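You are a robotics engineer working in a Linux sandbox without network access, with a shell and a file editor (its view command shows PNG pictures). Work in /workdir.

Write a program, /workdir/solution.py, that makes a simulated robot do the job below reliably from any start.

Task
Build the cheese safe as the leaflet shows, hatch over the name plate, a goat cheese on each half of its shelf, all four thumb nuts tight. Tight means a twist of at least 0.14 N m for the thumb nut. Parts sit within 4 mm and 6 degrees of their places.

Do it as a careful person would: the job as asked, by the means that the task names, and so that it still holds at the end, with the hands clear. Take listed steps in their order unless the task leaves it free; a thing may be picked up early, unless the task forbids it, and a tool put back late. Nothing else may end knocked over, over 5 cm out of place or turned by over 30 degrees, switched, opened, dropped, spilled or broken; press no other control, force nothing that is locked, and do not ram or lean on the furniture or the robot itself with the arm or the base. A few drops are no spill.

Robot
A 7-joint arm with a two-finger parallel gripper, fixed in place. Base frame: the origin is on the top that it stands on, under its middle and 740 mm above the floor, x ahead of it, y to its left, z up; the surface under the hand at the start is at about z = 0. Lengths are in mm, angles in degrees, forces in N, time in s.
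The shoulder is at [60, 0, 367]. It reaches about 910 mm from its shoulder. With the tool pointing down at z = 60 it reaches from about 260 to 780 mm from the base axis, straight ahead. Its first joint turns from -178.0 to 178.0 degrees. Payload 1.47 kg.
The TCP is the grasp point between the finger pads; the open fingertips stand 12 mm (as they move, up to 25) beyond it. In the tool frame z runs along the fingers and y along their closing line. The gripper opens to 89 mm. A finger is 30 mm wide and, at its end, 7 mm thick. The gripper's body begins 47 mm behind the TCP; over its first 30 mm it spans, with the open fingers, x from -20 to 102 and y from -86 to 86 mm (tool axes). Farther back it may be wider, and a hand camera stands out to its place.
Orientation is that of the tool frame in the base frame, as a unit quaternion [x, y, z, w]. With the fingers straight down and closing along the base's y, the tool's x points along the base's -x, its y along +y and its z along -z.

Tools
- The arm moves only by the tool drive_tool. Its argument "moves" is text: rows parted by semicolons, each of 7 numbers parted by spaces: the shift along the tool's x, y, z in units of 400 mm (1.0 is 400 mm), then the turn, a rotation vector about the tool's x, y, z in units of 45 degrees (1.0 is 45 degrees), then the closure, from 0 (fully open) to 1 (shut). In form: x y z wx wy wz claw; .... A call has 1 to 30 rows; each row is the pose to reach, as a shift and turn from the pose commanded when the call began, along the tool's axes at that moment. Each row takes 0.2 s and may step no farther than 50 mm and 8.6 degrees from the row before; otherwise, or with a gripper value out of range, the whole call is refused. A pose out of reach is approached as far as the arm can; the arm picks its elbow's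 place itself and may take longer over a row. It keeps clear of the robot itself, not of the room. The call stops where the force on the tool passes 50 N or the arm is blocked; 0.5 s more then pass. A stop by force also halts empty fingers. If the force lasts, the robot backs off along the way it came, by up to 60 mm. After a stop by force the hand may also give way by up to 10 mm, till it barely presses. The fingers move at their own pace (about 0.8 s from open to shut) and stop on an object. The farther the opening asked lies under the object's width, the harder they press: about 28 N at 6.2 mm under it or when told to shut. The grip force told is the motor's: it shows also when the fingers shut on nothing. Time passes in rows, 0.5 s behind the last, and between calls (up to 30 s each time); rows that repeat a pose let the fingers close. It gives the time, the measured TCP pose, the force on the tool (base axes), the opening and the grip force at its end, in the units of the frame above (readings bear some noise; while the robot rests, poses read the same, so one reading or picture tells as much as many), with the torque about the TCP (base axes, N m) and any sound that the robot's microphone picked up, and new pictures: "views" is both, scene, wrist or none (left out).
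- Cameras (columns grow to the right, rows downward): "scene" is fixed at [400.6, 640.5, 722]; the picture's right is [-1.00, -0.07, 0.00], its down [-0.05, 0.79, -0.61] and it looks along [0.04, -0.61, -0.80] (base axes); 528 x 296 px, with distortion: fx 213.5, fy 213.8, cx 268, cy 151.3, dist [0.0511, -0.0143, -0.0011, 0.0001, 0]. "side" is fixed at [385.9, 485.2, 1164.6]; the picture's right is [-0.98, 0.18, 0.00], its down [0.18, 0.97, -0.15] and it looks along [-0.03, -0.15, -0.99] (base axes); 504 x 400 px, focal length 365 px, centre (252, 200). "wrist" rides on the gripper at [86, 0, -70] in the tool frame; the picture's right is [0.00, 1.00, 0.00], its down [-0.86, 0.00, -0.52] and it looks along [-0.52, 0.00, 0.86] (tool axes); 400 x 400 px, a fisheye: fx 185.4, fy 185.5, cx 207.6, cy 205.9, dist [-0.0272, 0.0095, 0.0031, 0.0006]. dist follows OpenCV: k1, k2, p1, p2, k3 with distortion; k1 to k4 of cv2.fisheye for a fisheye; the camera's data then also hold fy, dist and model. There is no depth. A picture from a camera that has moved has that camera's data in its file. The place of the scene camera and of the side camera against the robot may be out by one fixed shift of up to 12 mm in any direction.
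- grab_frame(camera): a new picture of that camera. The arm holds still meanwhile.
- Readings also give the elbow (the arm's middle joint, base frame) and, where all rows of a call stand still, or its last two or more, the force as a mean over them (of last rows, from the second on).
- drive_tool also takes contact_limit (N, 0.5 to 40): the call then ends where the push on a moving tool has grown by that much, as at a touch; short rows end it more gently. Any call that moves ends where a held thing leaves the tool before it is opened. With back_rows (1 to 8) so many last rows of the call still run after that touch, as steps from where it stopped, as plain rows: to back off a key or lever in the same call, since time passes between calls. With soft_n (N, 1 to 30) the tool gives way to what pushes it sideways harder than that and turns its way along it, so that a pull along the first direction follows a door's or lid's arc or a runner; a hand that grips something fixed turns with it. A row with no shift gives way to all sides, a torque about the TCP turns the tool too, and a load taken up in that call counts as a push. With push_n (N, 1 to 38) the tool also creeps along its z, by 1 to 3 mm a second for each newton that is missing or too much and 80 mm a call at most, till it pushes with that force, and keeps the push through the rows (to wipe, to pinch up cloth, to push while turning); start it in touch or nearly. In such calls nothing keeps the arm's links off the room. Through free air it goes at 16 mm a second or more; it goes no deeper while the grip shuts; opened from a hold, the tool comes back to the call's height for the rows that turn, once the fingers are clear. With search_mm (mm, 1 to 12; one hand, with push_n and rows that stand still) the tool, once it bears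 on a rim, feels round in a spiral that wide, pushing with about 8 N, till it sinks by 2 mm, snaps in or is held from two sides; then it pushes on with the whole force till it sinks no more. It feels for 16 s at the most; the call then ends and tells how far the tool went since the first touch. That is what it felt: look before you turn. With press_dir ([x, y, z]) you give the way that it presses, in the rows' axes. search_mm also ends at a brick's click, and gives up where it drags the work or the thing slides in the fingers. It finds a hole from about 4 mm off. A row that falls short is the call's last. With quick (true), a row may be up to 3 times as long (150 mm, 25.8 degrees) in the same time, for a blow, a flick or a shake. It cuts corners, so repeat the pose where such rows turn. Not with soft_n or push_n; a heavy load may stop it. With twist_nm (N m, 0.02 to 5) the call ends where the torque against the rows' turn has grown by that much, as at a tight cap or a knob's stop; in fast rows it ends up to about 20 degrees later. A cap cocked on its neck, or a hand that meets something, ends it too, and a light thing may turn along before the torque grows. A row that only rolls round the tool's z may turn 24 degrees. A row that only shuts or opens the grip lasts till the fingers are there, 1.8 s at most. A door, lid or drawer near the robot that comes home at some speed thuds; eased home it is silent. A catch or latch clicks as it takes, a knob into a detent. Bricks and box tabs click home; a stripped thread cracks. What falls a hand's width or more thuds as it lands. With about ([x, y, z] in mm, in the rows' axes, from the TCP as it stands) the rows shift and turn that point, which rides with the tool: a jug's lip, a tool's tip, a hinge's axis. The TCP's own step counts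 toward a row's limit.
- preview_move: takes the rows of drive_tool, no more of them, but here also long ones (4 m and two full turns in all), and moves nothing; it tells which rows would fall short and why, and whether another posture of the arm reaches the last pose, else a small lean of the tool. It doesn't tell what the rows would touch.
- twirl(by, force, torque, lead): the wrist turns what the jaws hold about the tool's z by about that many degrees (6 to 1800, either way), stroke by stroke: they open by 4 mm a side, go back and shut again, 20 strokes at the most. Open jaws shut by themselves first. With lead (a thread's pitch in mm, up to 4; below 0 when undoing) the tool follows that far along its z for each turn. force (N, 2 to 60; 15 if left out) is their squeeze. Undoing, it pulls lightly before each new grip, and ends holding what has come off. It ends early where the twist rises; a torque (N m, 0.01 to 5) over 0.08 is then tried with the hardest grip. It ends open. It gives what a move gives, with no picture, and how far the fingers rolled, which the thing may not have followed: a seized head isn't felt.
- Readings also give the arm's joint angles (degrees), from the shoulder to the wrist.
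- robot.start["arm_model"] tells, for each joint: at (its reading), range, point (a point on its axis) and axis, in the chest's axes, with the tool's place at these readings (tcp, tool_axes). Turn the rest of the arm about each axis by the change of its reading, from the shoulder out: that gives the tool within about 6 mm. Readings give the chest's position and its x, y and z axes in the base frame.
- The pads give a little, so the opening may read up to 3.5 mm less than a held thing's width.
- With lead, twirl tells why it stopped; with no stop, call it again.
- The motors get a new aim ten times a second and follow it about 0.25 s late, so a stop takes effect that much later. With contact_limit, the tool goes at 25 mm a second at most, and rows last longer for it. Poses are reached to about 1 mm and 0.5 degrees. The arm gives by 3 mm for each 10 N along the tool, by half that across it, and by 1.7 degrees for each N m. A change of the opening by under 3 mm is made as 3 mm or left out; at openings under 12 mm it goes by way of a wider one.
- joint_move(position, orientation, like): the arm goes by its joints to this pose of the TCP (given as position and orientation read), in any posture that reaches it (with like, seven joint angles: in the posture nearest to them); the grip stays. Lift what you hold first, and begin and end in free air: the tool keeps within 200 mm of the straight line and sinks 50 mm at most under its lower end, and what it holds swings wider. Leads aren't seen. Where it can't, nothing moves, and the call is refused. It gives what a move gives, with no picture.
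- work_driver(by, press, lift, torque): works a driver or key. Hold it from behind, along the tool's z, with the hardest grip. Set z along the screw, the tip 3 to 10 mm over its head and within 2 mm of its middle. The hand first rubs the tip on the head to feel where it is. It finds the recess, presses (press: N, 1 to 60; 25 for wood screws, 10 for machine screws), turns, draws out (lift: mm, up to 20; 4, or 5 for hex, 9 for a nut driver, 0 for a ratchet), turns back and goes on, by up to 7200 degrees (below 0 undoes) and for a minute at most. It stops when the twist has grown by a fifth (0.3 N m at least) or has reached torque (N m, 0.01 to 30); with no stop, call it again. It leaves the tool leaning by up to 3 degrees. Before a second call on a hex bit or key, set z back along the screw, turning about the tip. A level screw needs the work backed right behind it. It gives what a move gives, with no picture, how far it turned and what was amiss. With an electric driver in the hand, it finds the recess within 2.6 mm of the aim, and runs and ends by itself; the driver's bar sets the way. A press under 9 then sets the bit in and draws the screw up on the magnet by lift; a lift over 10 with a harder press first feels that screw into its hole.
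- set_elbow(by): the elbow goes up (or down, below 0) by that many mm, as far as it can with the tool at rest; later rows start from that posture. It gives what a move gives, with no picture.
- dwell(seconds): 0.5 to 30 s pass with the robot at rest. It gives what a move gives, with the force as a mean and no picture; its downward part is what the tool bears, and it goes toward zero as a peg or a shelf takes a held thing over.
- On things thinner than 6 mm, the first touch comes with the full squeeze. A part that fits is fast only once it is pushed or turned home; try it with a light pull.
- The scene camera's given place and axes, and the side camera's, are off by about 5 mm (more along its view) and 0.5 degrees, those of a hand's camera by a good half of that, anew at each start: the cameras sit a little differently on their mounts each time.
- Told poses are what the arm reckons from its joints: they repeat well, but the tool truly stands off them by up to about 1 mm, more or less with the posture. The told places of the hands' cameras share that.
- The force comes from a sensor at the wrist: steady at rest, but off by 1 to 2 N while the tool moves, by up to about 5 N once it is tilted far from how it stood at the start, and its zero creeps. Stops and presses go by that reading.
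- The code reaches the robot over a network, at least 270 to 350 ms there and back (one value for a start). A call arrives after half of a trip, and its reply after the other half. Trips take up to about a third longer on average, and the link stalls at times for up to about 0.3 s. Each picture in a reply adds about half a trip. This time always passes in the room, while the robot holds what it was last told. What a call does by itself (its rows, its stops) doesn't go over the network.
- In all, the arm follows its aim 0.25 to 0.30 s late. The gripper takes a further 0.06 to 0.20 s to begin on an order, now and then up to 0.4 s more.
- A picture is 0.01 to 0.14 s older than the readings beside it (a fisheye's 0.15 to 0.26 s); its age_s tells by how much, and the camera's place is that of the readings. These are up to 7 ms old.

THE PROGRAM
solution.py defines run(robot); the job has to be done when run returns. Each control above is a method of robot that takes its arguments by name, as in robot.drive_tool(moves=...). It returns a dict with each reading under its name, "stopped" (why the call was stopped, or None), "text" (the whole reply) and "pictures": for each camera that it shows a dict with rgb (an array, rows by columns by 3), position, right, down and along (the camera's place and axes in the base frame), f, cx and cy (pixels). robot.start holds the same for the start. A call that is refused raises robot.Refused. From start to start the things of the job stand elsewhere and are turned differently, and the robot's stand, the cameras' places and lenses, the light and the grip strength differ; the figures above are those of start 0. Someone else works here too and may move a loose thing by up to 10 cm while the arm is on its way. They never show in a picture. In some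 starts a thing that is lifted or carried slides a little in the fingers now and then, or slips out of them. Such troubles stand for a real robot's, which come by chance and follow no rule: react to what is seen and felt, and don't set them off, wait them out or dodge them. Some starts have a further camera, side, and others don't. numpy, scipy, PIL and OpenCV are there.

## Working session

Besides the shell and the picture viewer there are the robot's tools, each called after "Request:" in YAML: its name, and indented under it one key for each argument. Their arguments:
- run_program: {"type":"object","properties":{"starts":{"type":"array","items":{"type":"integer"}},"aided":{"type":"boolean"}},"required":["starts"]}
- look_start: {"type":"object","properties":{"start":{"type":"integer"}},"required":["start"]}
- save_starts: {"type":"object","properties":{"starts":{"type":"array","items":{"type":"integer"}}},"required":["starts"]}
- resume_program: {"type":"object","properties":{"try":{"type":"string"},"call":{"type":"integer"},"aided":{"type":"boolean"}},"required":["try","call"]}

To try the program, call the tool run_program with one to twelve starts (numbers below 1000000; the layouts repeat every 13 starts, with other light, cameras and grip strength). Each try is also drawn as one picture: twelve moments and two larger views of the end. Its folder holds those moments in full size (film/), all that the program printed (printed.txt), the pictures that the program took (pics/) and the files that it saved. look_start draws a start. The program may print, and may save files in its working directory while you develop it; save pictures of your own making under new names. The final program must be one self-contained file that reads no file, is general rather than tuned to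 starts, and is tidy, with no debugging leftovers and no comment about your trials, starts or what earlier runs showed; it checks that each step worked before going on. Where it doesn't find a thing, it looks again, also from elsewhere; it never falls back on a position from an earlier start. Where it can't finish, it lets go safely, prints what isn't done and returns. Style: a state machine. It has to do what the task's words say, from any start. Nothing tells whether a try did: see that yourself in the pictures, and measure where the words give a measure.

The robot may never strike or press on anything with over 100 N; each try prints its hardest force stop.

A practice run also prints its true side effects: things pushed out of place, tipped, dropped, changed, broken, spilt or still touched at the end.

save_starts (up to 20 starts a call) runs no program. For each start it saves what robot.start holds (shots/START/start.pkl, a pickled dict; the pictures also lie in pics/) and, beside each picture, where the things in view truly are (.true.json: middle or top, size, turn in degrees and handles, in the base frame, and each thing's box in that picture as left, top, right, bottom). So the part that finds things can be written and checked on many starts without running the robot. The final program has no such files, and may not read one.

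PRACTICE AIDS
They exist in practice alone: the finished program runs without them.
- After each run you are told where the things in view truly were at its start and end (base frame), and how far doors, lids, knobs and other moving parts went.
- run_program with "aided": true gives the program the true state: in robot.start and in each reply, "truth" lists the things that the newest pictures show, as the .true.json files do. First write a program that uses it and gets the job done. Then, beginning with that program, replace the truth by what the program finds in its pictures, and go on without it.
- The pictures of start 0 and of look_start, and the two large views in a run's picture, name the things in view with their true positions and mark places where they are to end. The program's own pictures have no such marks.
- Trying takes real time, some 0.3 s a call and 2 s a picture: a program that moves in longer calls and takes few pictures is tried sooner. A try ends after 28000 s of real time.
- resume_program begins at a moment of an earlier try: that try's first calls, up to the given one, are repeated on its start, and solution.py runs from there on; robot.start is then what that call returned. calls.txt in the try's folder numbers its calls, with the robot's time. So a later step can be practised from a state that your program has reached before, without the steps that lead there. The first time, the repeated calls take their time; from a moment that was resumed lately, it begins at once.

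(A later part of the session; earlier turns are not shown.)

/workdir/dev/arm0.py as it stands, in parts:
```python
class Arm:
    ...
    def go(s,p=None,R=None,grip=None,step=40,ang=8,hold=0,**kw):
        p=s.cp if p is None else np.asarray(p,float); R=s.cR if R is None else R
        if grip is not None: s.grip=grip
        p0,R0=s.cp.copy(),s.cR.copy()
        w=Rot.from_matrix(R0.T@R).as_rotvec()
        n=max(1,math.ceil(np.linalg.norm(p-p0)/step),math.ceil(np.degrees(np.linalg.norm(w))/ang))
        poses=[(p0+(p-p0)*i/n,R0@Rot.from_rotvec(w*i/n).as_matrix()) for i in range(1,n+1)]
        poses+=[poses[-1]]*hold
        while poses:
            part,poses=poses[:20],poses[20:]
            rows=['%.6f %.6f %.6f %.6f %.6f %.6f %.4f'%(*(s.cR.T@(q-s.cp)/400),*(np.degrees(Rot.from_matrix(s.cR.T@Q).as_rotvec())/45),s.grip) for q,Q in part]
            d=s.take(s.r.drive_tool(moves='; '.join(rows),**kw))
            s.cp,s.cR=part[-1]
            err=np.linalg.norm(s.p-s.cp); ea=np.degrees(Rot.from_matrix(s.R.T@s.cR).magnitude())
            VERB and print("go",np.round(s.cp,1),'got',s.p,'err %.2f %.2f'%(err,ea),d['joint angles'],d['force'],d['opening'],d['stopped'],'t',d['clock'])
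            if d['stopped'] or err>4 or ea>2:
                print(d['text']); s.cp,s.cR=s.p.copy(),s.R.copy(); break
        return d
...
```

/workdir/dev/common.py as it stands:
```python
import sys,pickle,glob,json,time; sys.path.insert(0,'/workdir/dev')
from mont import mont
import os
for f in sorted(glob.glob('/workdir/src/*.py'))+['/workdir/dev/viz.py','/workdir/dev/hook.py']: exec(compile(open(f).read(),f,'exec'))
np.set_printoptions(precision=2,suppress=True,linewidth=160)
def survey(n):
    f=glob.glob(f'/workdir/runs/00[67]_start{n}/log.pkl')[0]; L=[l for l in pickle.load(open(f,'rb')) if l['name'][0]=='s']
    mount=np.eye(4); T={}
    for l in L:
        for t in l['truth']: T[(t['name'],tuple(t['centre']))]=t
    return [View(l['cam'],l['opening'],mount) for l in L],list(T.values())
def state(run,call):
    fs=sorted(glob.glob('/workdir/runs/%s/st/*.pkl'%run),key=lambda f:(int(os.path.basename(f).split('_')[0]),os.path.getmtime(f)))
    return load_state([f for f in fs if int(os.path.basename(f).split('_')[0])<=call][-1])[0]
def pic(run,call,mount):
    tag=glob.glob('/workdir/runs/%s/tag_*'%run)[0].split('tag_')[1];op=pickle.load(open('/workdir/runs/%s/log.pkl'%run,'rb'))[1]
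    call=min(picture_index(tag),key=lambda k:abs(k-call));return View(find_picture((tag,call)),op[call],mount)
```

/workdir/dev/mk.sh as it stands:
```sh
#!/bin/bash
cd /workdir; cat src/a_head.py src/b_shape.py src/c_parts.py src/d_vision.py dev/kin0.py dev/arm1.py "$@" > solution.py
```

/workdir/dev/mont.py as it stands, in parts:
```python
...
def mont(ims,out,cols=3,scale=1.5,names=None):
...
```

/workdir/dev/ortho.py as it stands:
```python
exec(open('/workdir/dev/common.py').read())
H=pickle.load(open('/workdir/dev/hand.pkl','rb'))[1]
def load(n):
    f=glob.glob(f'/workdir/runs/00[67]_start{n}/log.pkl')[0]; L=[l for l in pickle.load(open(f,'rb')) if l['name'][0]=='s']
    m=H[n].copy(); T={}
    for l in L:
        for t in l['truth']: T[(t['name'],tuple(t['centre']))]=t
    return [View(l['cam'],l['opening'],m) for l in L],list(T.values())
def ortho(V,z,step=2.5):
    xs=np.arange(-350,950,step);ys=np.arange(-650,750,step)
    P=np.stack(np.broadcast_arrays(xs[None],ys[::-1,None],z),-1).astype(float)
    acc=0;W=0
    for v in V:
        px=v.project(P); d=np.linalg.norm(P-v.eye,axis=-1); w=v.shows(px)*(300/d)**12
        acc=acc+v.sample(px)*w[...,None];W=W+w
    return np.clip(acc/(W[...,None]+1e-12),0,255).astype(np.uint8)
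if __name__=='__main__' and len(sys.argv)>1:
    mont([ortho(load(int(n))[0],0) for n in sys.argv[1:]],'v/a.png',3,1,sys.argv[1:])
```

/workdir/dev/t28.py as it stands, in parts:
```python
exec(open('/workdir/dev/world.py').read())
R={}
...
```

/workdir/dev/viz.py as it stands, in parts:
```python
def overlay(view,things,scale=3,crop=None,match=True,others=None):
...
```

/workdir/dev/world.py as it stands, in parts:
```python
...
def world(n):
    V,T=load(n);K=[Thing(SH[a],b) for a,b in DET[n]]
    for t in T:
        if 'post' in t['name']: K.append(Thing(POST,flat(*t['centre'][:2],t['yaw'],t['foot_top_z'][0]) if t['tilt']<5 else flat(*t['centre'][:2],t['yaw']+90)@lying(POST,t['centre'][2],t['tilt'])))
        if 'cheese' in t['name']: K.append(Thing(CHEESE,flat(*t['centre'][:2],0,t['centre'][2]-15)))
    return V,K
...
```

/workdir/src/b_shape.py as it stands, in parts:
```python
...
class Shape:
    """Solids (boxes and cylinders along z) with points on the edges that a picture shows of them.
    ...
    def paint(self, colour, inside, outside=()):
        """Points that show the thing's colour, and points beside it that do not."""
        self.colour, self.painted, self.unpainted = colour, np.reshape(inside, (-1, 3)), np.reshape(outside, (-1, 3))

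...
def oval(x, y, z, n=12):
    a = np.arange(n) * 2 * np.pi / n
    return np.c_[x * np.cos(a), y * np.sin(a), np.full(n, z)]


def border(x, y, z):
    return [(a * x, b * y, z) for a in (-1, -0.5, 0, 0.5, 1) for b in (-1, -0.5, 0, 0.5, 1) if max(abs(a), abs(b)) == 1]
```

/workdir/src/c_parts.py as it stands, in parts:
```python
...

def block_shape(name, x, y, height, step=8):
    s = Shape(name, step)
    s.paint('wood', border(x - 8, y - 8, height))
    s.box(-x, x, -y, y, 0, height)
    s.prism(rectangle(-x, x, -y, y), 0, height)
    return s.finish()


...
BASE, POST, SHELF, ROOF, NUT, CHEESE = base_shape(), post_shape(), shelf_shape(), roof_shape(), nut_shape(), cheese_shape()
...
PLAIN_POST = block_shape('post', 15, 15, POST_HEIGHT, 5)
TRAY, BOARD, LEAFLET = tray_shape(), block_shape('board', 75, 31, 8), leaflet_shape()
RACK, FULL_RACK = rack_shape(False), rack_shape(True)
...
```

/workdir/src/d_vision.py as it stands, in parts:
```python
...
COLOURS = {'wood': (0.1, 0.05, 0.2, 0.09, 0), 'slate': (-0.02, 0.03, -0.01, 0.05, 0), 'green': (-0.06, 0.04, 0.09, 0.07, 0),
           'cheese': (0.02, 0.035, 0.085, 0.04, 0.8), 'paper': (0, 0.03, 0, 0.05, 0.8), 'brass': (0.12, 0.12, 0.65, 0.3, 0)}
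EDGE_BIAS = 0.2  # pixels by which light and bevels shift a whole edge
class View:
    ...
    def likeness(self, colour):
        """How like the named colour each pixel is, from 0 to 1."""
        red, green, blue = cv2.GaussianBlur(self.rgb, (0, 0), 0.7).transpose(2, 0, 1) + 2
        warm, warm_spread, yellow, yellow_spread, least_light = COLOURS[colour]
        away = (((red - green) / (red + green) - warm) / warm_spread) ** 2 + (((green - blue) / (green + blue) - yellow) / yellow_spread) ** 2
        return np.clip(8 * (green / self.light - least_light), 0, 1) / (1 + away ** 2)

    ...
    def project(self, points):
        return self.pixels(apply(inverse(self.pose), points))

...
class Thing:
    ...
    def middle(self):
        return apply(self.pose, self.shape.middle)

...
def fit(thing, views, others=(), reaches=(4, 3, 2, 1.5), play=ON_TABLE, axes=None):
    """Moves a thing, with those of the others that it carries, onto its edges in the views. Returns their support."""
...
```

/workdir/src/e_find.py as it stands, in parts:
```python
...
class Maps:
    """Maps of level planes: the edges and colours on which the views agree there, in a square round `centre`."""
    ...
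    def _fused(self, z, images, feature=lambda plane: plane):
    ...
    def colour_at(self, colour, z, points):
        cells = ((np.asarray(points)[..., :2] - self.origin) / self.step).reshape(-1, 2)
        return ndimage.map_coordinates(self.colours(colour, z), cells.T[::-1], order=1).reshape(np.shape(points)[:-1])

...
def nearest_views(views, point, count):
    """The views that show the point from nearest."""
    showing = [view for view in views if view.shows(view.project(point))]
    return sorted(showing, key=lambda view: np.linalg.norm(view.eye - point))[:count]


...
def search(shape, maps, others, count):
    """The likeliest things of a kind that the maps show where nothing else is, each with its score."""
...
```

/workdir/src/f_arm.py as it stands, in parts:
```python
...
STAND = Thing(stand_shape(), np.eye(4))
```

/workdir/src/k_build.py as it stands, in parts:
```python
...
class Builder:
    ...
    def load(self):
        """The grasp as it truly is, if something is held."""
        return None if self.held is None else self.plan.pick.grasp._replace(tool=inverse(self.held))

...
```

View /workdir/v/a.png

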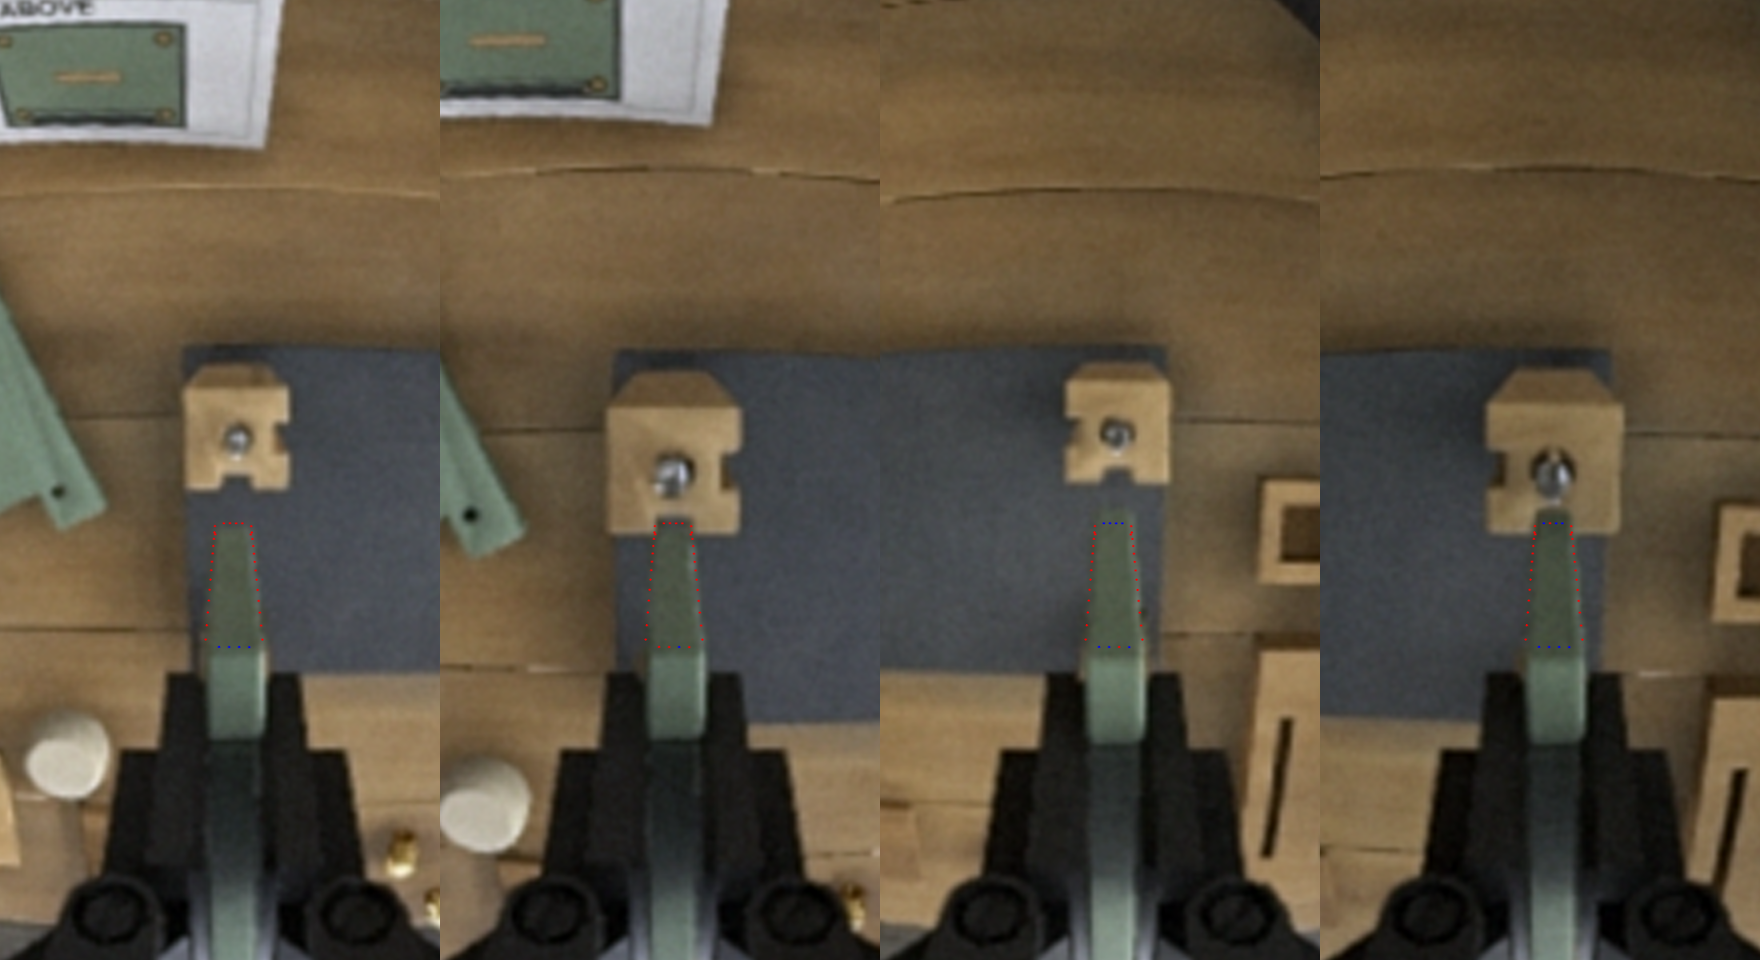

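```bash
cd /workdir; python -c "
import json,glob
d=json.load(open(glob.glob('shots/2/pics/*side*.true.json')[0] if glob.glob('shots/2/pics/*side*.true.json') else glob.glob('shots/2/pics/*scene*.true.json')[0]))
for t in (d if isinstance(d,list) else d['things'])[:30]: print(t)
" | cut -c1-260; ls runs/020_start2 runs/020_start2/film | head -40
```

```text
{'name': 'slate base', 'centre': [428.0, -19.0, 92.0], 'size': [228.0, 172.0, 184.0], 'yaw': 135.0, 'tilt': 0, 'foot_top_z': [0.0, 184.0], 'box': [181, 114, 262, 196]}
{'name': 'grooved post', 'centre': [523.0, 100.0, 73.0], 'size': [30.0, 30.0, 145.0], 'yaw': -20.0, 'tilt': 0, 'foot_top_z': [0.0, 145.0], 'box': [226, 186, 242, 215]}
{'name': 'grooved post', 'centre': [529.0, 237.0, 73.0], 'size': [30.0, 30.0, 145.0], 'yaw': 19.0, 'tilt': 0, 'foot_top_z': [0.0, 145.0], 'box': [265, 216, 280, 241]}
{'name': 'grooved post', 'centre': [508.0, 308.0, 73.0], 'size': [30.0, 30.0, 145.0], 'yaw': -36.0, 'tilt': 0, 'foot_top_z': [0.0, 145.0], 'box': [288, 224, 307, 249]}
{'name': 'grooved post', 'centre': [246.0, 483.0, 73.0], 'size': [30.0, 30.0, 145.0], 'yaw': 3.0, 'tilt': 0, 'foot_top_z': [0.0, 145.0], 'box': [382, 183, 412, 212]}
{'name': 'short screen', 'centre': [410.0, 226.0, 39.0], 'size': [102.0, 8.0, 66.0], 'yaw': -135.0, 'tilt': 0, 'foot_top_z': [6.0, 72.0], 'box': [285, 179, 296, 216]}
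{'name': 'short screen', 'centre': [382.0, 255.0, 39.0], 'size': [102.0, 8.0, 66.0], 'yaw': -135.0, 'tilt': 0, 'foot_top_z': [6.0, 72.0], 'box': [298, 177, 310, 214]}
{'name': 'short screen', 'centre': [353.0, 283.0, 39.0], 'size': [102.0, 8.0, 66.0], 'yaw': -135.0, 'tilt': 0, 'foot_top_z': [6.0, 72.0], 'box': [311, 175, 323, 212]}
{'name': 'short screen', 'centre': [325.0, 311.0, 39.0], 'size': [102.0, 8.0, 66.0], 'yaw': -135.0, 'tilt': 0, 'foot_top_z': [6.0, 72.0], 'box': [323, 173, 337, 209]}
{'name': 'long screen', 'centre': [297.0, 339.0, 39.0], 'size': [158.0, 8.0, 66.0], 'yaw': -135.0, 'tilt': 0, 'foot_top_z': [6.0, 72.0], 'box': [334, 162, 353, 216]}
{'name': 'long screen', 'centre': [269.0, 368.0, 39.0], 'size': [158.0, 8.0, 66.0], 'yaw': -135.0, 'tilt': 0, 'foot_top_z': [6.0, 72.0], 'box': [346, 160, 366, 214]}
{'name': 'sliding hatch', 'centre': [240.0, 396.0, 93.0], 'size': [158.0, 10.0, 174.0], 'yaw': -135.0, 'tilt': 0, 'foot_top_z': [6.0, 180.0], 'box': [358, 141, 392, 211]}
{'name': 'divided shelf', 'centre': [797.0, -116.0, 17.0], 'size': [188.0, 122.0, 34.0], 'yaw': 134.0, 'tilt': 0, 'foot_top_z': [0.0, 34.0], 'box': [91, 218, 156, 265]}
{'name': 'goat cheese', 'centre': [665.0, -50.0, 15.0], 'size': [50.0, 50.0, 30.0], 'yaw': 51.0, 'tilt': 0, 'foot_top_z': [0.0, 30.0], 'box': [159, 209, 176, 227]}
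{'name': 'goat cheese', 'centre': [737.0, 50.0, 21.0], 'size': [50.0, 50.0, 30.0], 'yaw': -15.0, 'tilt': 20, 'foot_top_z': [-4.0, 47.0], 'box': [169, 246, 187, 264]}
{'name': 'notched roof', 'centre': [613.0, -244.0, 22.0], 'size': [218.0, 162.0, 44.0], 'yaw': 161.0, 'tilt': 0, 'foot_top_z': [0.0, 44.0], 'box': [88, 136, 174, 211]}
runs/020_start2:
calls.txt
film
film.png
log.pkl
pics
printed.txt
solution.py
st
tag_x1798539635563989957_3978
trace.txt

runs/020_start2/film:
00_138s.png
01_178s.png
02_211s.png
03_266s.png
04_313s.png
05_388s.png
06_456s.png
07_565s.png
08_662s.png
09_815s.png
10_954s.png
11_1129s.png
```

```bash
cd /workdir; sed -n 1,30p runs/018_start2/trace.txt | cut -c1-600; sed -n 1,75p runs/020_start2/trace.txt | cut -c1-200; cat dev/world.py
```

```text
SURVEY call 0 t 0 cpu 0
  [61] fixture base [np.float64(1.41), np.float64(0.66), np.float64(0.68), np.float64(0.57)] [429.2  -18.05]
  [61] fixture roof [np.float64(1.86), np.float64(0.81), np.float64(0.7), np.float64(0.81)] [ 614.37 -241.99]
  [61] fixture shelf [np.float64(1.2), np.float64(0.62), np.float64(0.67), np.float64(0.64)] [ 801.47 -110.67]
  [61] fixture rack [np.float64(1.62), np.float64(1.3), np.float64(1.04), np.float64(1.17)] [326.49 311.99]
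  [61] fixture tray [np.float64(1.48), np.float64(1.04), np.float64(0.98), np.float64(0.96)] [231.18 188.51]
  [61] fixture leaflet [np.float64(1.71), np.float64(1.24), np.float64(1.28), np.float64(1.11)] [ 485.29 -365.05]
  [61] mount [-0.6  -1.17  0.18 -0.29  0.19 -0.2 ]
  [61] leads post [(np.float64(1.81), array([246., 484.,  73.])), (np.float64(1.73), array([509., 309.,  73.])), (np.float64(1.72), array([530., 239.,  72.])), (np.float64(1.6), array([523., 102.,  73.])), (np.float64(1.57), array([297., 190.,  12.])), (np.float64(1.54), array([265., 222.,  14.])), (np.float64(1.51), array([279., 207.,  12.])), (np.float64(1.5), array([245., 242.,  14.])), (np.float64(1.03), array([ 534., -106.,   12.])), (np.float64(0.95), array([ 641., -274.,   30.])), (np.float64(0.93), array([ 705., -483.,   76.])), (np.float64(0.89), array([ 740., -451.,   76.]))]
  [61] leads cheese [(0.4, array([736.,  54.,  19.])), (0.37, array([664., -44.,  19.])), (0.22, array([1096.,  526.,   19.])), (0.19, array([1099.,  461.,   19.])), (0.17, array([956., 169.,  19.])), (0.17, array([1096., -176.,   19.]))]
  [61] leads nut [(0.35, array([446., 134.,  10.])), (0.34, array([614.,  14.,  10.])), (0.28, array([ -76., -514.,   10.])), (0.28, array([579., 156.,  10.])), (0.25, array([586., 221.,  10.])), (0.21, array([ 814., -504.,   10.])), (0.21, array([ 804., -519.,   10.])), (0.18, array([ -74., -169.,   10.])), (0.18, array([   4., -519.,   10.])), (0.18, array([ -79., -404.,   10.])), (0.18, array([ -79., -469.,   10.])), (0.17, array([ -24., -511.,   10.]))]
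INSPECT call 61 t 75 cpu 20
  [67] refind post 0.78 [245.9 483.9  73.1] [0.3 0.2]
INSPECT call 67 t 105 cpu 21
  [72] refind post 0.71 [508.6 309.   73.8] [ 0.6 90.2]
INSPECT call 72 t 113 cpu 21
  [76] refind post 0.8 [529.5 239.4  73.1] [1.3 0.5]
INSPECT call 76 t 118 cpu 22
  [80] refind post 0.74 [522.5 101.4  72.9] [1.1 0.4]
INSPECT call 80 t 124 cpu 22
  [85] refind cheese 0.78 [737.2  51.4  19.6] [ 6.  17.7]
INSPECT call 85 t 131 cpu 23
  [89] refind cheese 0.8 [665.8 -47.6  16.2] [4.7 4.9]
INSPECT call 89 t 138 cpu 23
  [99] refind nut 0.63 [461.4 131.8  10. ] [ 29.4 157. ]
INSPECT call 99 t 160 cpu 24
Traceback (most recent call last):
  File "solution.py", line 2043, in run
    if 'arm_model' in robot.start and not RESUME: Builder(robot).run()
                                                  ~~~~~~~~~~~~~~~~~~^^
INSPECT call 89 t 0 cpu 0
  [99] refind nut 0.63 (449.1 137.7 10.6) (30.1 158.8)
INSPECT call 99 t 161 cpu 2
  [104] refind nut 0.59 (615 19.5 10.7) (6.3 1.5)
INSPECT call 104 t 171 cpu 4
  [111] refind nut 0.29 (74.9 -495.8 10.1) (161.5 61.5)
INSPECT call 111 t 184 cpu 6
  [118] refind nut 0.54 (586.3 223.2 9.5) (56.6 75.5)
INSPECT call 118 t 203 cpu 9
  [124] refind nut 0.36 (820.4 -505.3 7.7) (14.5 39.3)
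INSPECT call 124 t 216 cpu 11
  [130] refind nut 0.25 (702.5 -600 4.7) (105.1 137.9)
INSPECT call 130 t 231 cpu 14
  [139] refind nut 0.19 (-179.7 -130.6 10) (100.5 67.3)
INSPECT call 139 t 252 cpu 16
  [144] refind nut 0.31 (-116.9 -639.4 8.9) (147 140.2)
INSPECT call 144 t 261 cpu 18
  [148] refind nut 0.12 (-205.2 -561.3 9.8) (197.4 129.3)
INSPECT call 148 t 268 cpu 19
  [152] refind nut 0.13 (-242.2 -333.9 9.8) (199.7 56.6)
INSPECT call 152 t 276 cpu 21
  [156] refind nut 0.23 (140 -489 10) (193.3 172)
INSPECT call 156 t 282 cpu 22
SURVEY call 156 t 282 cpu 22
  [221] mount (-0.51 -1.15 0.17 -0.27 0.15 -0.2)
  [221] leads nut ((0.28 (-129 -518 10)) (0.24 (801 -526 10)) (0.22 (573 152 10)) (0.19 (-2 -526 10)) (0.18 (-129 -478 10)) (0.18 (-77 -523 10)) (0.17 (-127 -451 10)) (0.17 (-124 -408 10)) (0.17 (-37 
INSPECT call 221 t 373 cpu 26
  [229] refind nut 0.17 (-249.8 -348.8 10.1) (205.7 126.3)
INSPECT call 229 t 392 cpu 28
  [237] refind nut 0.29 (806.5 -520 8) (9.6 39.5)
INSPECT call 237 t 410 cpu 31
  [244] refind nut 0.55 (572.8 157.7 9.8) (4.8 42.5)
INSPECT call 244 t 428 cpu 33
ORIENT call 244 t 428 cpu 33
  [244] facing base (0.41 0)
  [244] facing hatch (0.24 0.25)
  [250] facing hatch (0.23 0.26)
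  [254] facing hatch (0.43 0.26)
CHOOSE call 254 t 445 cpu 34
LOCATE call 254 t 445 cpu 35
  [261] refind post 0.77 (245.9 484.2 73.2) (0.4 0.5)
  [261] plan post front right post cost 1.6 (0 0 135 127.28 127.28 0) (408 89 20)
GRASP call 261 t 458 cpu 36
  [265] last look 0.89 (0.3 0.1)
  [268] grip 30 27.5 (0 0.1 0.2 -0.01 -0.04 0)
CARRY call 270 t 477 cpu 37
  [273] in hand 0.83 (-1.59 0.13 0.25 0.63 0.78 -0.42) 30
  [273] carrier 0.79 (-0.58 -0.75 0.03 -0.01 0.12 0.06)
  [275] in hand 0.8 (-0.6 0.06 0.4 -0.04 -0.03 0.08) 30
  [275] carrier 0.8 (0.08 0.5 0.27 0.01 0.06 -0.23)
INSERT call 276 t 485 cpu 37
  [323] rest True -0.3 (1.3 -0.9 6.2)
  [323] seat True height -0.3 (0.59 -1.17 -0.02 0.2 -0.09 0.03) (1.3 -0.9 6.2)
RELEASE call 324 t 542 cpu 37
  [327] placed front right post 0.84 (0.46 -0.15 0.69 0.09 0.19 -0.66)
CHOOSE call 327 t 545 cpu 37
LOCATE call 327 t 545 cpu 38
  [331] refind post 0.74 (523.3 101.7 72.9) (1.2 0.6)
  [331] plan post back left post cost 1.1 (0 0 135 127.28 -127.28 -0) (449 -126 21)
GRASP call 331 t 552 cpu 39
  [336] last look 0.87 (0.4 0.6)
  [339] grip 30 28 (0.2 0.1 0.1 0 0.03 -0.01)
CARRY call 341 t 574 cpu 40
  [343] in hand 0.74 (-2.02 -0.29 1.5 -0.31 0.85 0.51) 30
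  [343] carrier 0.75 (-0.35 -0.05 -0.48 -0.01 0.02 0.17)
  [345] in hand 0.8 (-0.23 0.12 0.15 -0.13 0.06 0.29) 30
  [345] carrier 0.78 (0.62 0.05 -0.14 0 0.02 -0.09)
INSERT call 346 t 581 cpu 40
  [392] rest True -0.9 (0 1.4 4)
  [392] seat True height -0.9 (0.11 0.62 -0.01 -0.07 -0.19 -0.03) (0 1.4 4)
RELEASE call 393 t 636 cpu 40
  [396] placed back left post 0.85 (0.4 -0.93 -0.24 -0.54 -0.01 1.04)
CHOOSE call 396 t 639 cpu 40
LOCATE call 396 t 639 cpu 41
  [400] refind post 0.77 (529.8 238.8 72.9) (0.7 0.1)
exec(open('/workdir/dev/ortho.py').read().split("if __name__")[0])
I=np.eye(4);SH={s.name:s for s in (BASE,ROOF,SHELF,RACK,TRAY,LEAFLET,LONG_SCREEN,SHORT_SCREEN,HATCH)}
DET=pickle.load(open('/workdir/dev/det1.pkl','rb'));KIN=Kinematics(pickle.load(open('/workdir/shots/2/start.pkl','rb')));PL=Planner(KIN)
def world(n):
    V,T=load(n);K=[Thing(SH[a],b) for a,b in DET[n]]
    for t in T:
        if 'post' in t['name']: K.append(Thing(POST,flat(*t['centre'][:2],t['yaw'],t['foot_top_z'][0]) if t['tilt']<5 else flat(*t['centre'][:2],t['yaw']+90)@lying(POST,t['centre'][2],t['tilt'])))
        if 'cheese' in t['name']: K.append(Thing(CHEESE,flat(*t['centre'][:2],0,t['centre'][2]-15)))
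    return V,K
def why(g,t,K):
    K=[k for k in K if k is not t];O=Obstacles(K);tool=t.pose@g.tool;r=O.hand_room(tool,g.opening)
    if r<2.5:
        h=hand_shape(round(g.opening));P=apply(inverse(tool),O.points);d=h.distance(P);w=min(K+[STAND],key=lambda k:k.distance(O.points[d.argmin()][None])[0])
        return 'hand:'+(w.shape.name[:5] if d.min()<2.5 else 'table')
    P=KIN.postures([tool])[0]
    if not P: return 'ik'
    e=PL._empty_way(g,tool,t,O);l=PL._loaded_way(g,tool,O,O)
    if not e or e[1]<2.5: return 'empty'
    if not l or l[1]<2.5: return 'loaded'
    o='follow'
    for q in P:
        if min(O.arm_room(b,T,g.opening) for b,T in zip(*KIN.balls(q)))<12: o='arm';continue
        if not PL._follow(q,e[0],O,g.opening,None): o='f-empty';continue
        if not PL._follow(q,l[0],O,g.width,g): o='f-load';continue
        return 'ok'
    return o
def plan_view(K,c,half=260,px=520,extra=()):
    im=np.full((px,px,3),255,np.uint8);s=px/2/half
    P=np.vstack([k.skin for k in K+[STAND]]);P=P[np.argsort(P[:,2])]
    col=cv2.applyColorMap(np.clip(P[:,2]*1.3,0,255).astype(np.uint8)[:,None],cv2.COLORMAP_JET)[:,0,::-1]
    def uv(p): return (int((p[0]-c[0])*s+px/2),int(px/2-(p[1]-c[1])*s))
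    for p,k in zip(P,col): cv2.circle(im,uv(p),1,k.tolist(),-1)
    for E in extra:
        for p in E: cv2.circle(im,uv(p),1,(0,0,0),-1)
    return im
```

```bash
cd /workdir; cat dev/ortho.py | head -12; cat > dev/t30.py <<'E'
exec(open('/workdir/dev/world.py').read())
rows=[];out={}
for n in range(1,14):
    V,K=world(n)
    mid=np.array([k.middle[:2] for k in K if k.shape not in (LEAFLET,POST,CHEESE)]);lo,hi=mid.min(0),mid.max(0)
    M=Maps(V,(lo+hi)/2,(hi-lo).max()/2+280,2.5)
    F=search(NUT,M,[STAND]+K,10);ims=[];txt=[]
    for s,t in F:
        v=nearest_views(V,t.middle,1)
        if not v: continue
        v=v[0];p=v.project(t.middle);im=cv2.getRectSubPix(np.clip(v.rgb,0,255).astype(np.uint8),(40,40),tuple(map(float,p)))
        w=M.colour_at('wood',0,t.middle+oval(30,30,0)).mean()
        im=cv2.resize(im,(130,130),interpolation=cv2.INTER_CUBIC);cv2.putText(im,'%.2f w%.2f'%(s,w),(2,12),0,.45,(0,0,255),1);cv2.putText(im,'%d %d'%tuple(t.middle[:2]),(2,126),0,.45,(255,255,255),1)
        ims.append(im)
    rows+=ims+[ims[0]*0]*(10-len(ims))
mont(rows,'/workdir/v/a.png',10,1)
E
time python dev/t30.py
```

```text
exec(open('/workdir/dev/common.py').read())
H=pickle.load(open('/workdir/dev/hand.pkl','rb'))[1]
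def load(n):
    f=glob.glob(f'/workdir/runs/00[67]_start{n}/log.pkl')[0]; L=[l for l in pickle.load(open(f,'rb')) if l['name'][0]=='s']
    m=H[n].copy(); T={}
    for l in L:
        for t in l['truth']: T[(t['name'],tuple(t['centre']))]=t
    return [View(l['cam'],l['opening'],m) for l in L],list(T.values())
def ortho(V,z,step=2.5):
    xs=np.arange(-350,950,step);ys=np.arange(-650,750,step)
    P=np.stack(np.broadcast_arrays(xs[None],ys[::-1,None],z),-1).astype(float)
    acc=0;W=0
real	0m3.212s
user	0m3.111s
sys	0m0.678s
```

View /workdir/v/a.png

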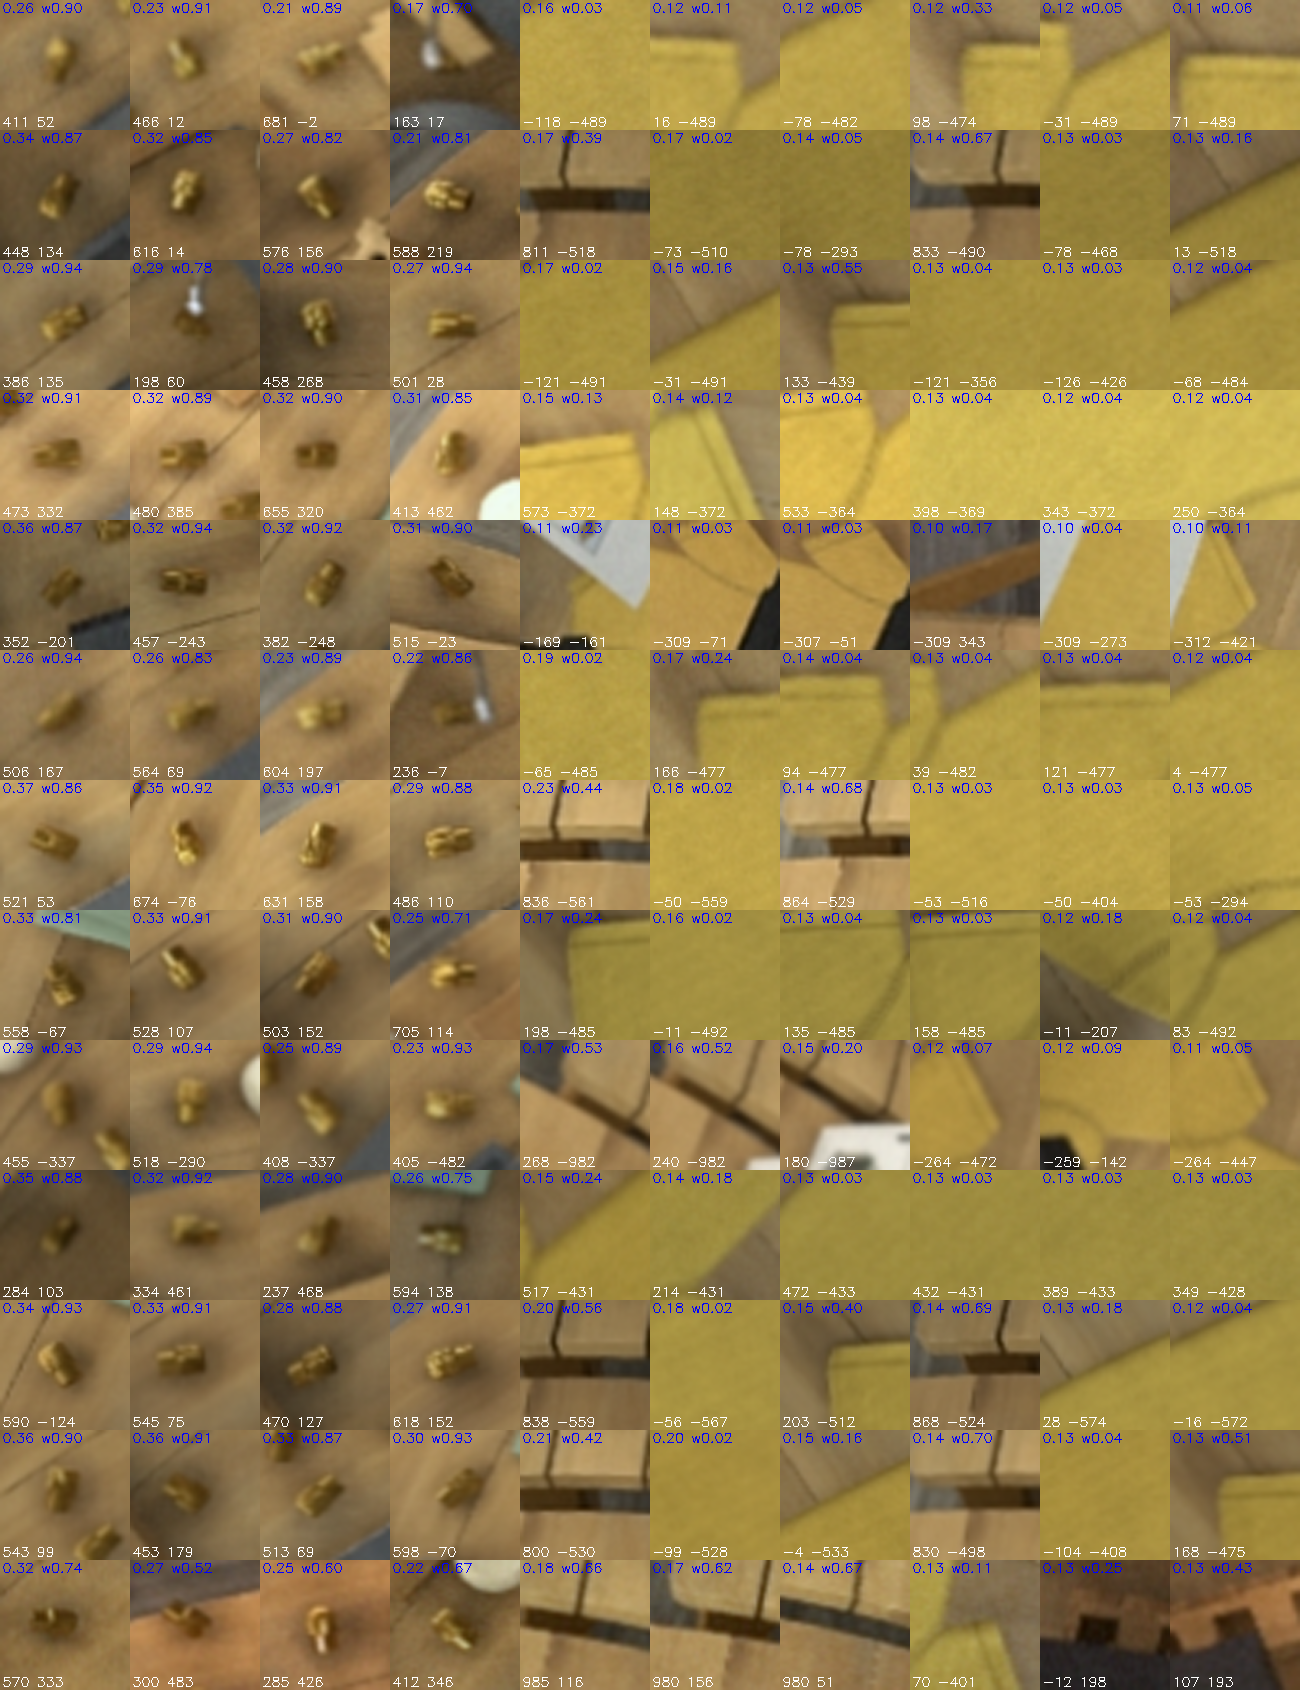

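```bash
cd /workdir; cat > dev/t31.py <<'E'
exec(open('/workdir/dev/world.py').read())
rows=[];out={}
for n in range(1,14):
    V,K=world(n);_,T=load(n)
    if n==1: print(set(t['name'] for t in T))
    mid=np.array([k.middle[:2] for k in K if k.shape not in (LEAFLET,POST,CHEESE)]);lo,hi=mid.min(0),mid.max(0)
    M=Maps(V,(lo+hi)/2,(hi-lo).max()/2+280,2.5)
    K2=[k for k in K if k.shape is not CHEESE]
    F=search(BOARD,M,[STAND]+K2,5);ims=[];txt=[]
    for s,t in F:
        W=nearest_views(V,t.middle,5)
        if not W: continue
        f=fit(t,W,K,(4,3,2,1.5))
        v=W[0];p=v.project(t.middle);im=cv2.getRectSubPix(overlay(v,[t],2),(260,260),tuple(map(float,p*2)))
        cv2.putText(im,'%.2f %.2f'%(s,f),(2,12),0,.45,(0,0,255),1);cv2.putText(im,'%d %d'%tuple(t.middle[:2]),(2,256),0,.45,(255,255,255),1)
        ims.append((s+f,im))
    ims=[i for _,i in sorted(ims,key=lambda p:-p[0])][:3]
    rows+=ims+[ims[0]*0]*(3-len(ims))
mont(rows,'/workdir/v/a.png',9,0.8)
E
time python dev/t31.py
```

```text
{'short screen', 'grooved post', 'slate base', 'notched roof', 'long screen', 'sliding hatch', 'divided shelf', 'goat cheese'}
real	0m8.463s
user	0m8.594s
sys	0m0.479s
```

View /workdir/v/a.png

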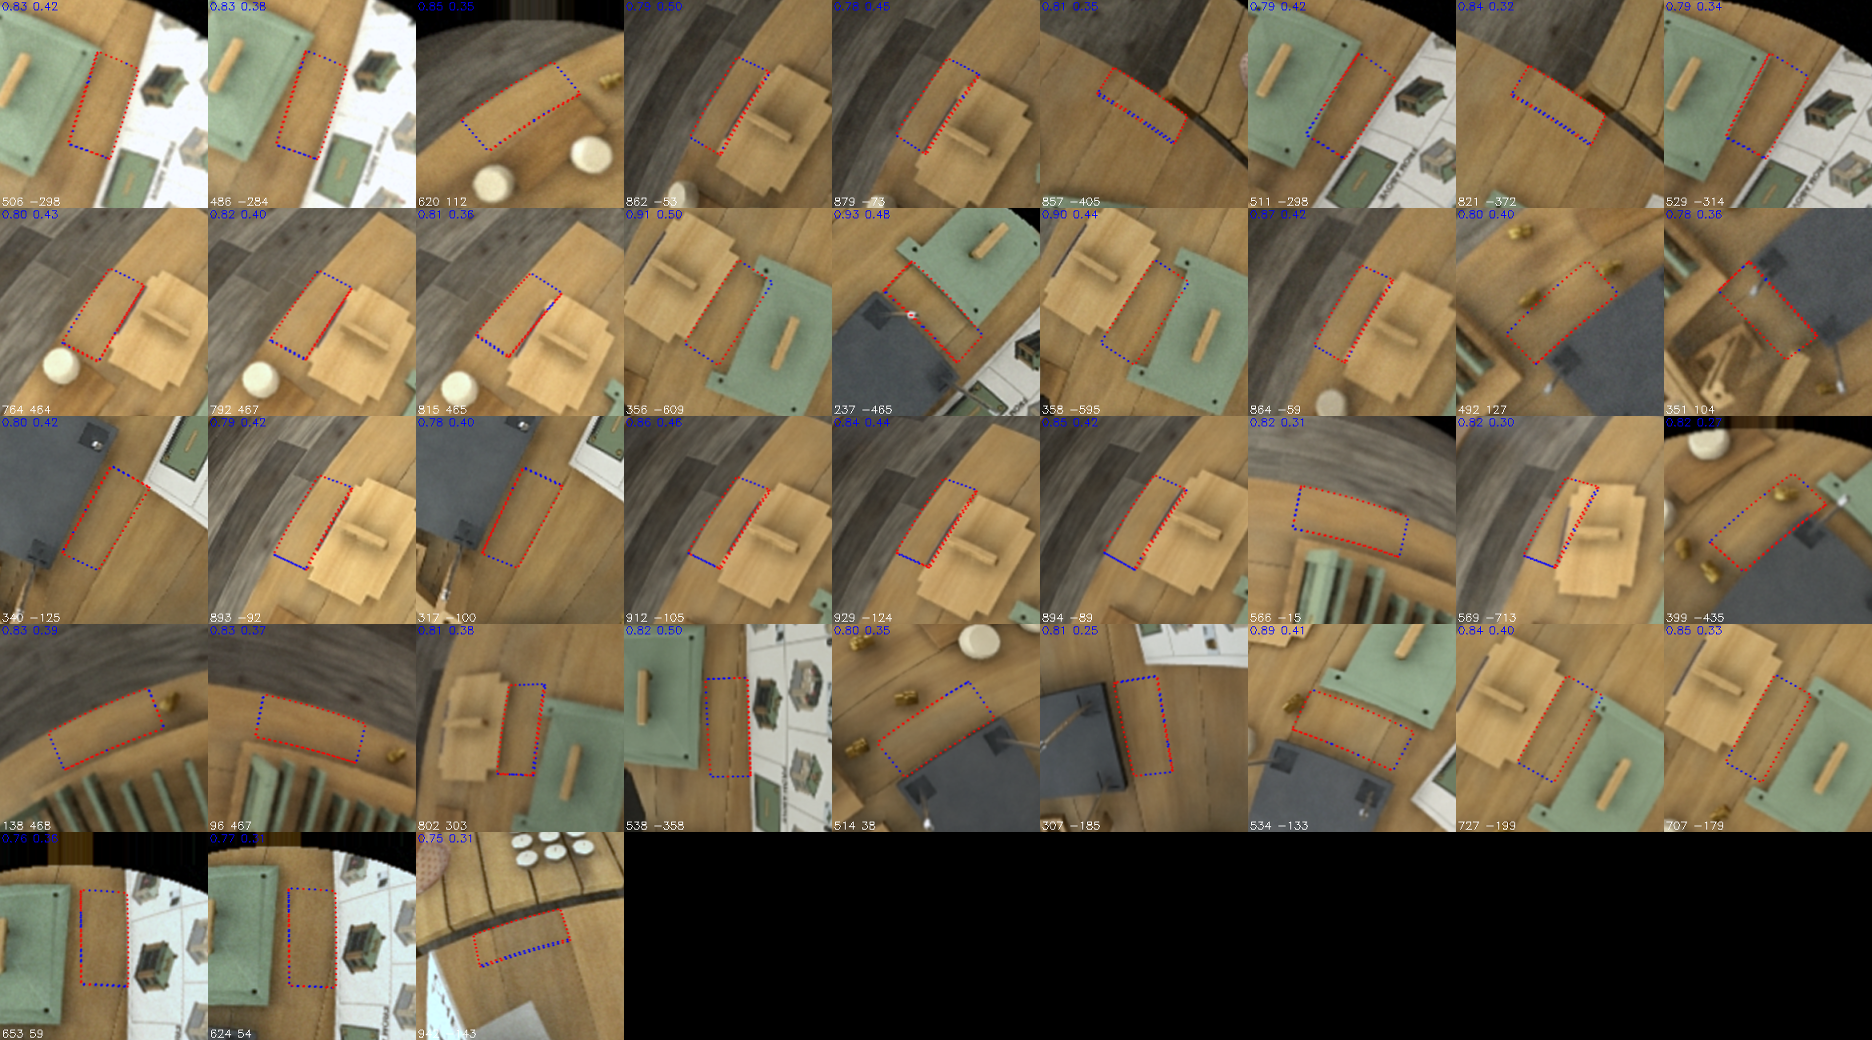

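```bash
cd /workdir; cat > dev/t32.py <<'E'
exec(open('/workdir/dev/world.py').read())
rows=[];r2=[]
for n in range(1,14):
    V,K=world(n)
    c=np.mean([k.middle for k in K if k.shape is CHEESE],0)
    M=Maps(V,c,180,1.5)
    im=np.stack([M._fused(8,(np.ascontiguousarray(v.rgb[...,i]/v.light*140) for v in V)) for i in range(3)],-1)[::-1]
    b=cv2.GaussianBlur(im,(0,0),1.5)+2
    warm=(b[...,0]-b[...,2])/(b[...,0]+b[...,2])
    med=np.median(warm[(warm>.2)&(warm<.45)])
    rows.append(np.clip(im,0,255).astype(np.uint8));r2.append(np.repeat(np.clip(128+(warm-med)*1200,0,255).astype(np.uint8)[...,None],3,2));print(n,med)
mont(rows[:7]+r2[:7]+rows[7:]+[rows[0]*0]+r2[7:],'/workdir/v/a.png',7,1)
E
time python dev/t32.py
```

```text
1 0.3035533
2 0.30679423
3 0.30896202
4 0.30070543
5 0.3047194
6 0.30561465
7 0.30017132
8 0.3028712
9 0.3055841
10 0.30804363
11 0.30020055
12 0.30889502
13 0.3220417
real	0m1.790s
user	0m1.760s
sys	0m0.235s
```

View /workdir/v/a.png

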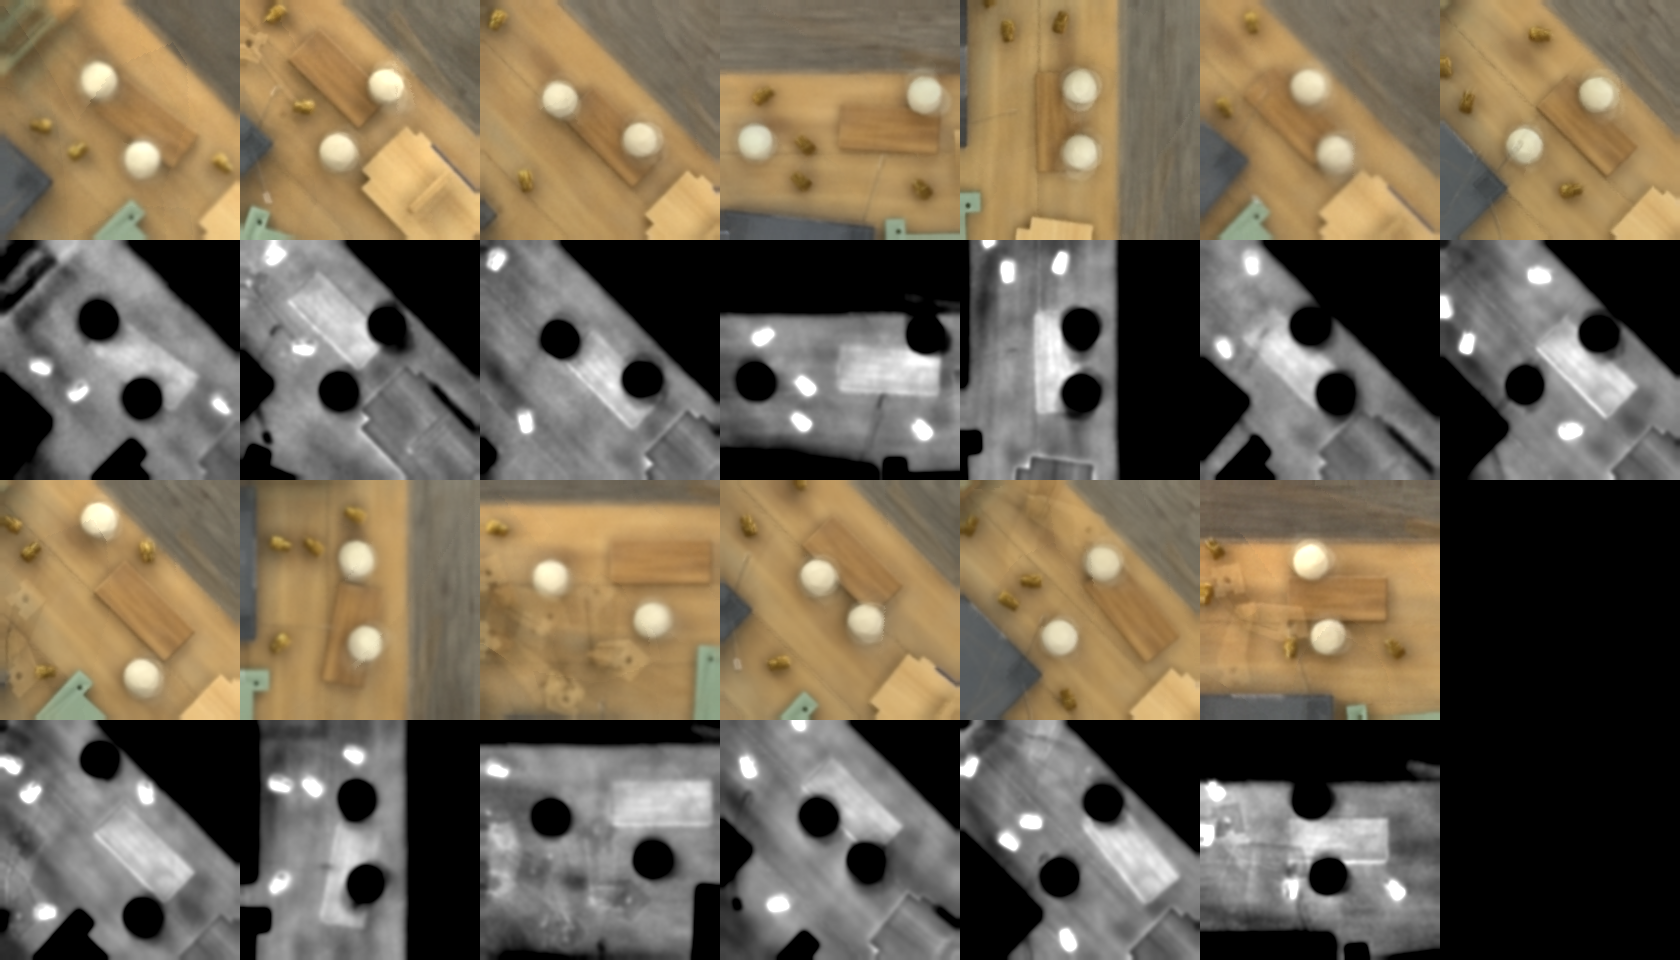

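```bash
cd /workdir; python - <<'E'
import re
p='src/d_vision.py';s=open(p).read()
s=s.replace("""           'cheese': (0.02, 0.035, 0.085, 0.04, 0.8), 'paper': (0, 0.03, 0, 0.05, 0.8), 'brass': (0.12, 0.12, 0.65, 0.3, 0)}""",
"""           'cheese': (0.02, 0.035, 0.085, 0.04, 0.8), 'paper': (0, 0.03, 0, 0.05, 0.8), 'brass': (0.12, 0.12, 0.65, 0.3, 0),
           'board': (0.145, 0.03, 0.235, 0.07, 0)}""")
s=s.replace("""        warm, warm_spread, yellow, yellow_spread, least_light = COLOURS[colour]
        away = (((red - green) / (red + green) - warm) / warm_spread) ** 2 + (((green - blue) / (green + blue) - yellow) / yellow_spread) ** 2
""","""        redness, yellowness = (red - green) / (red + green), (green - blue) / (green + blue)
        warm, warm_spread, yellow, yellow_spread, least_light = COLOURS[colour]
        if colour == 'board':  # it is only a little redder than the table
            table = self.likeness('wood') > 0.5
            warm += np.median(redness[table]) - COLOURS['wood'][0] if table.any() else 0
        away = ((redness - warm) / warm_spread) ** 2 + ((yellowness - yellow) / yellow_spread) ** 2
""")
open(p,'w').write(s)
p='src/c_parts.py';s=open(p).read()
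s=s.replace("""def block_shape(name, x, y, height, step=8):
    s = Shape(name, step)
    s.paint('wood', border(x - 8, y - 8, height))
""","""def block_shape(name, x, y, height, step=8, colour='wood'):
    s = Shape(name, step)
    s.paint(colour, border(x - 8, y - 8, height))
""").replace("block_shape('board', 75, 31, 8)","block_shape('board', 75, 31, 8, colour='board')")
open(p,'w').write(s)
E
sed -i 's/F=search(BOARD,M,\[STAND\]+K2,5)/M=Maps(V,(200,0),860,4);F=search(BOARD,M,[STAND]+K2,4)/' dev/t31.py; python dev/t31.py
```

```text
{'divided shelf', 'slate base', 'goat cheese', 'notched roof', 'sliding hatch', 'long screen', 'short screen', 'grooved post'}
```

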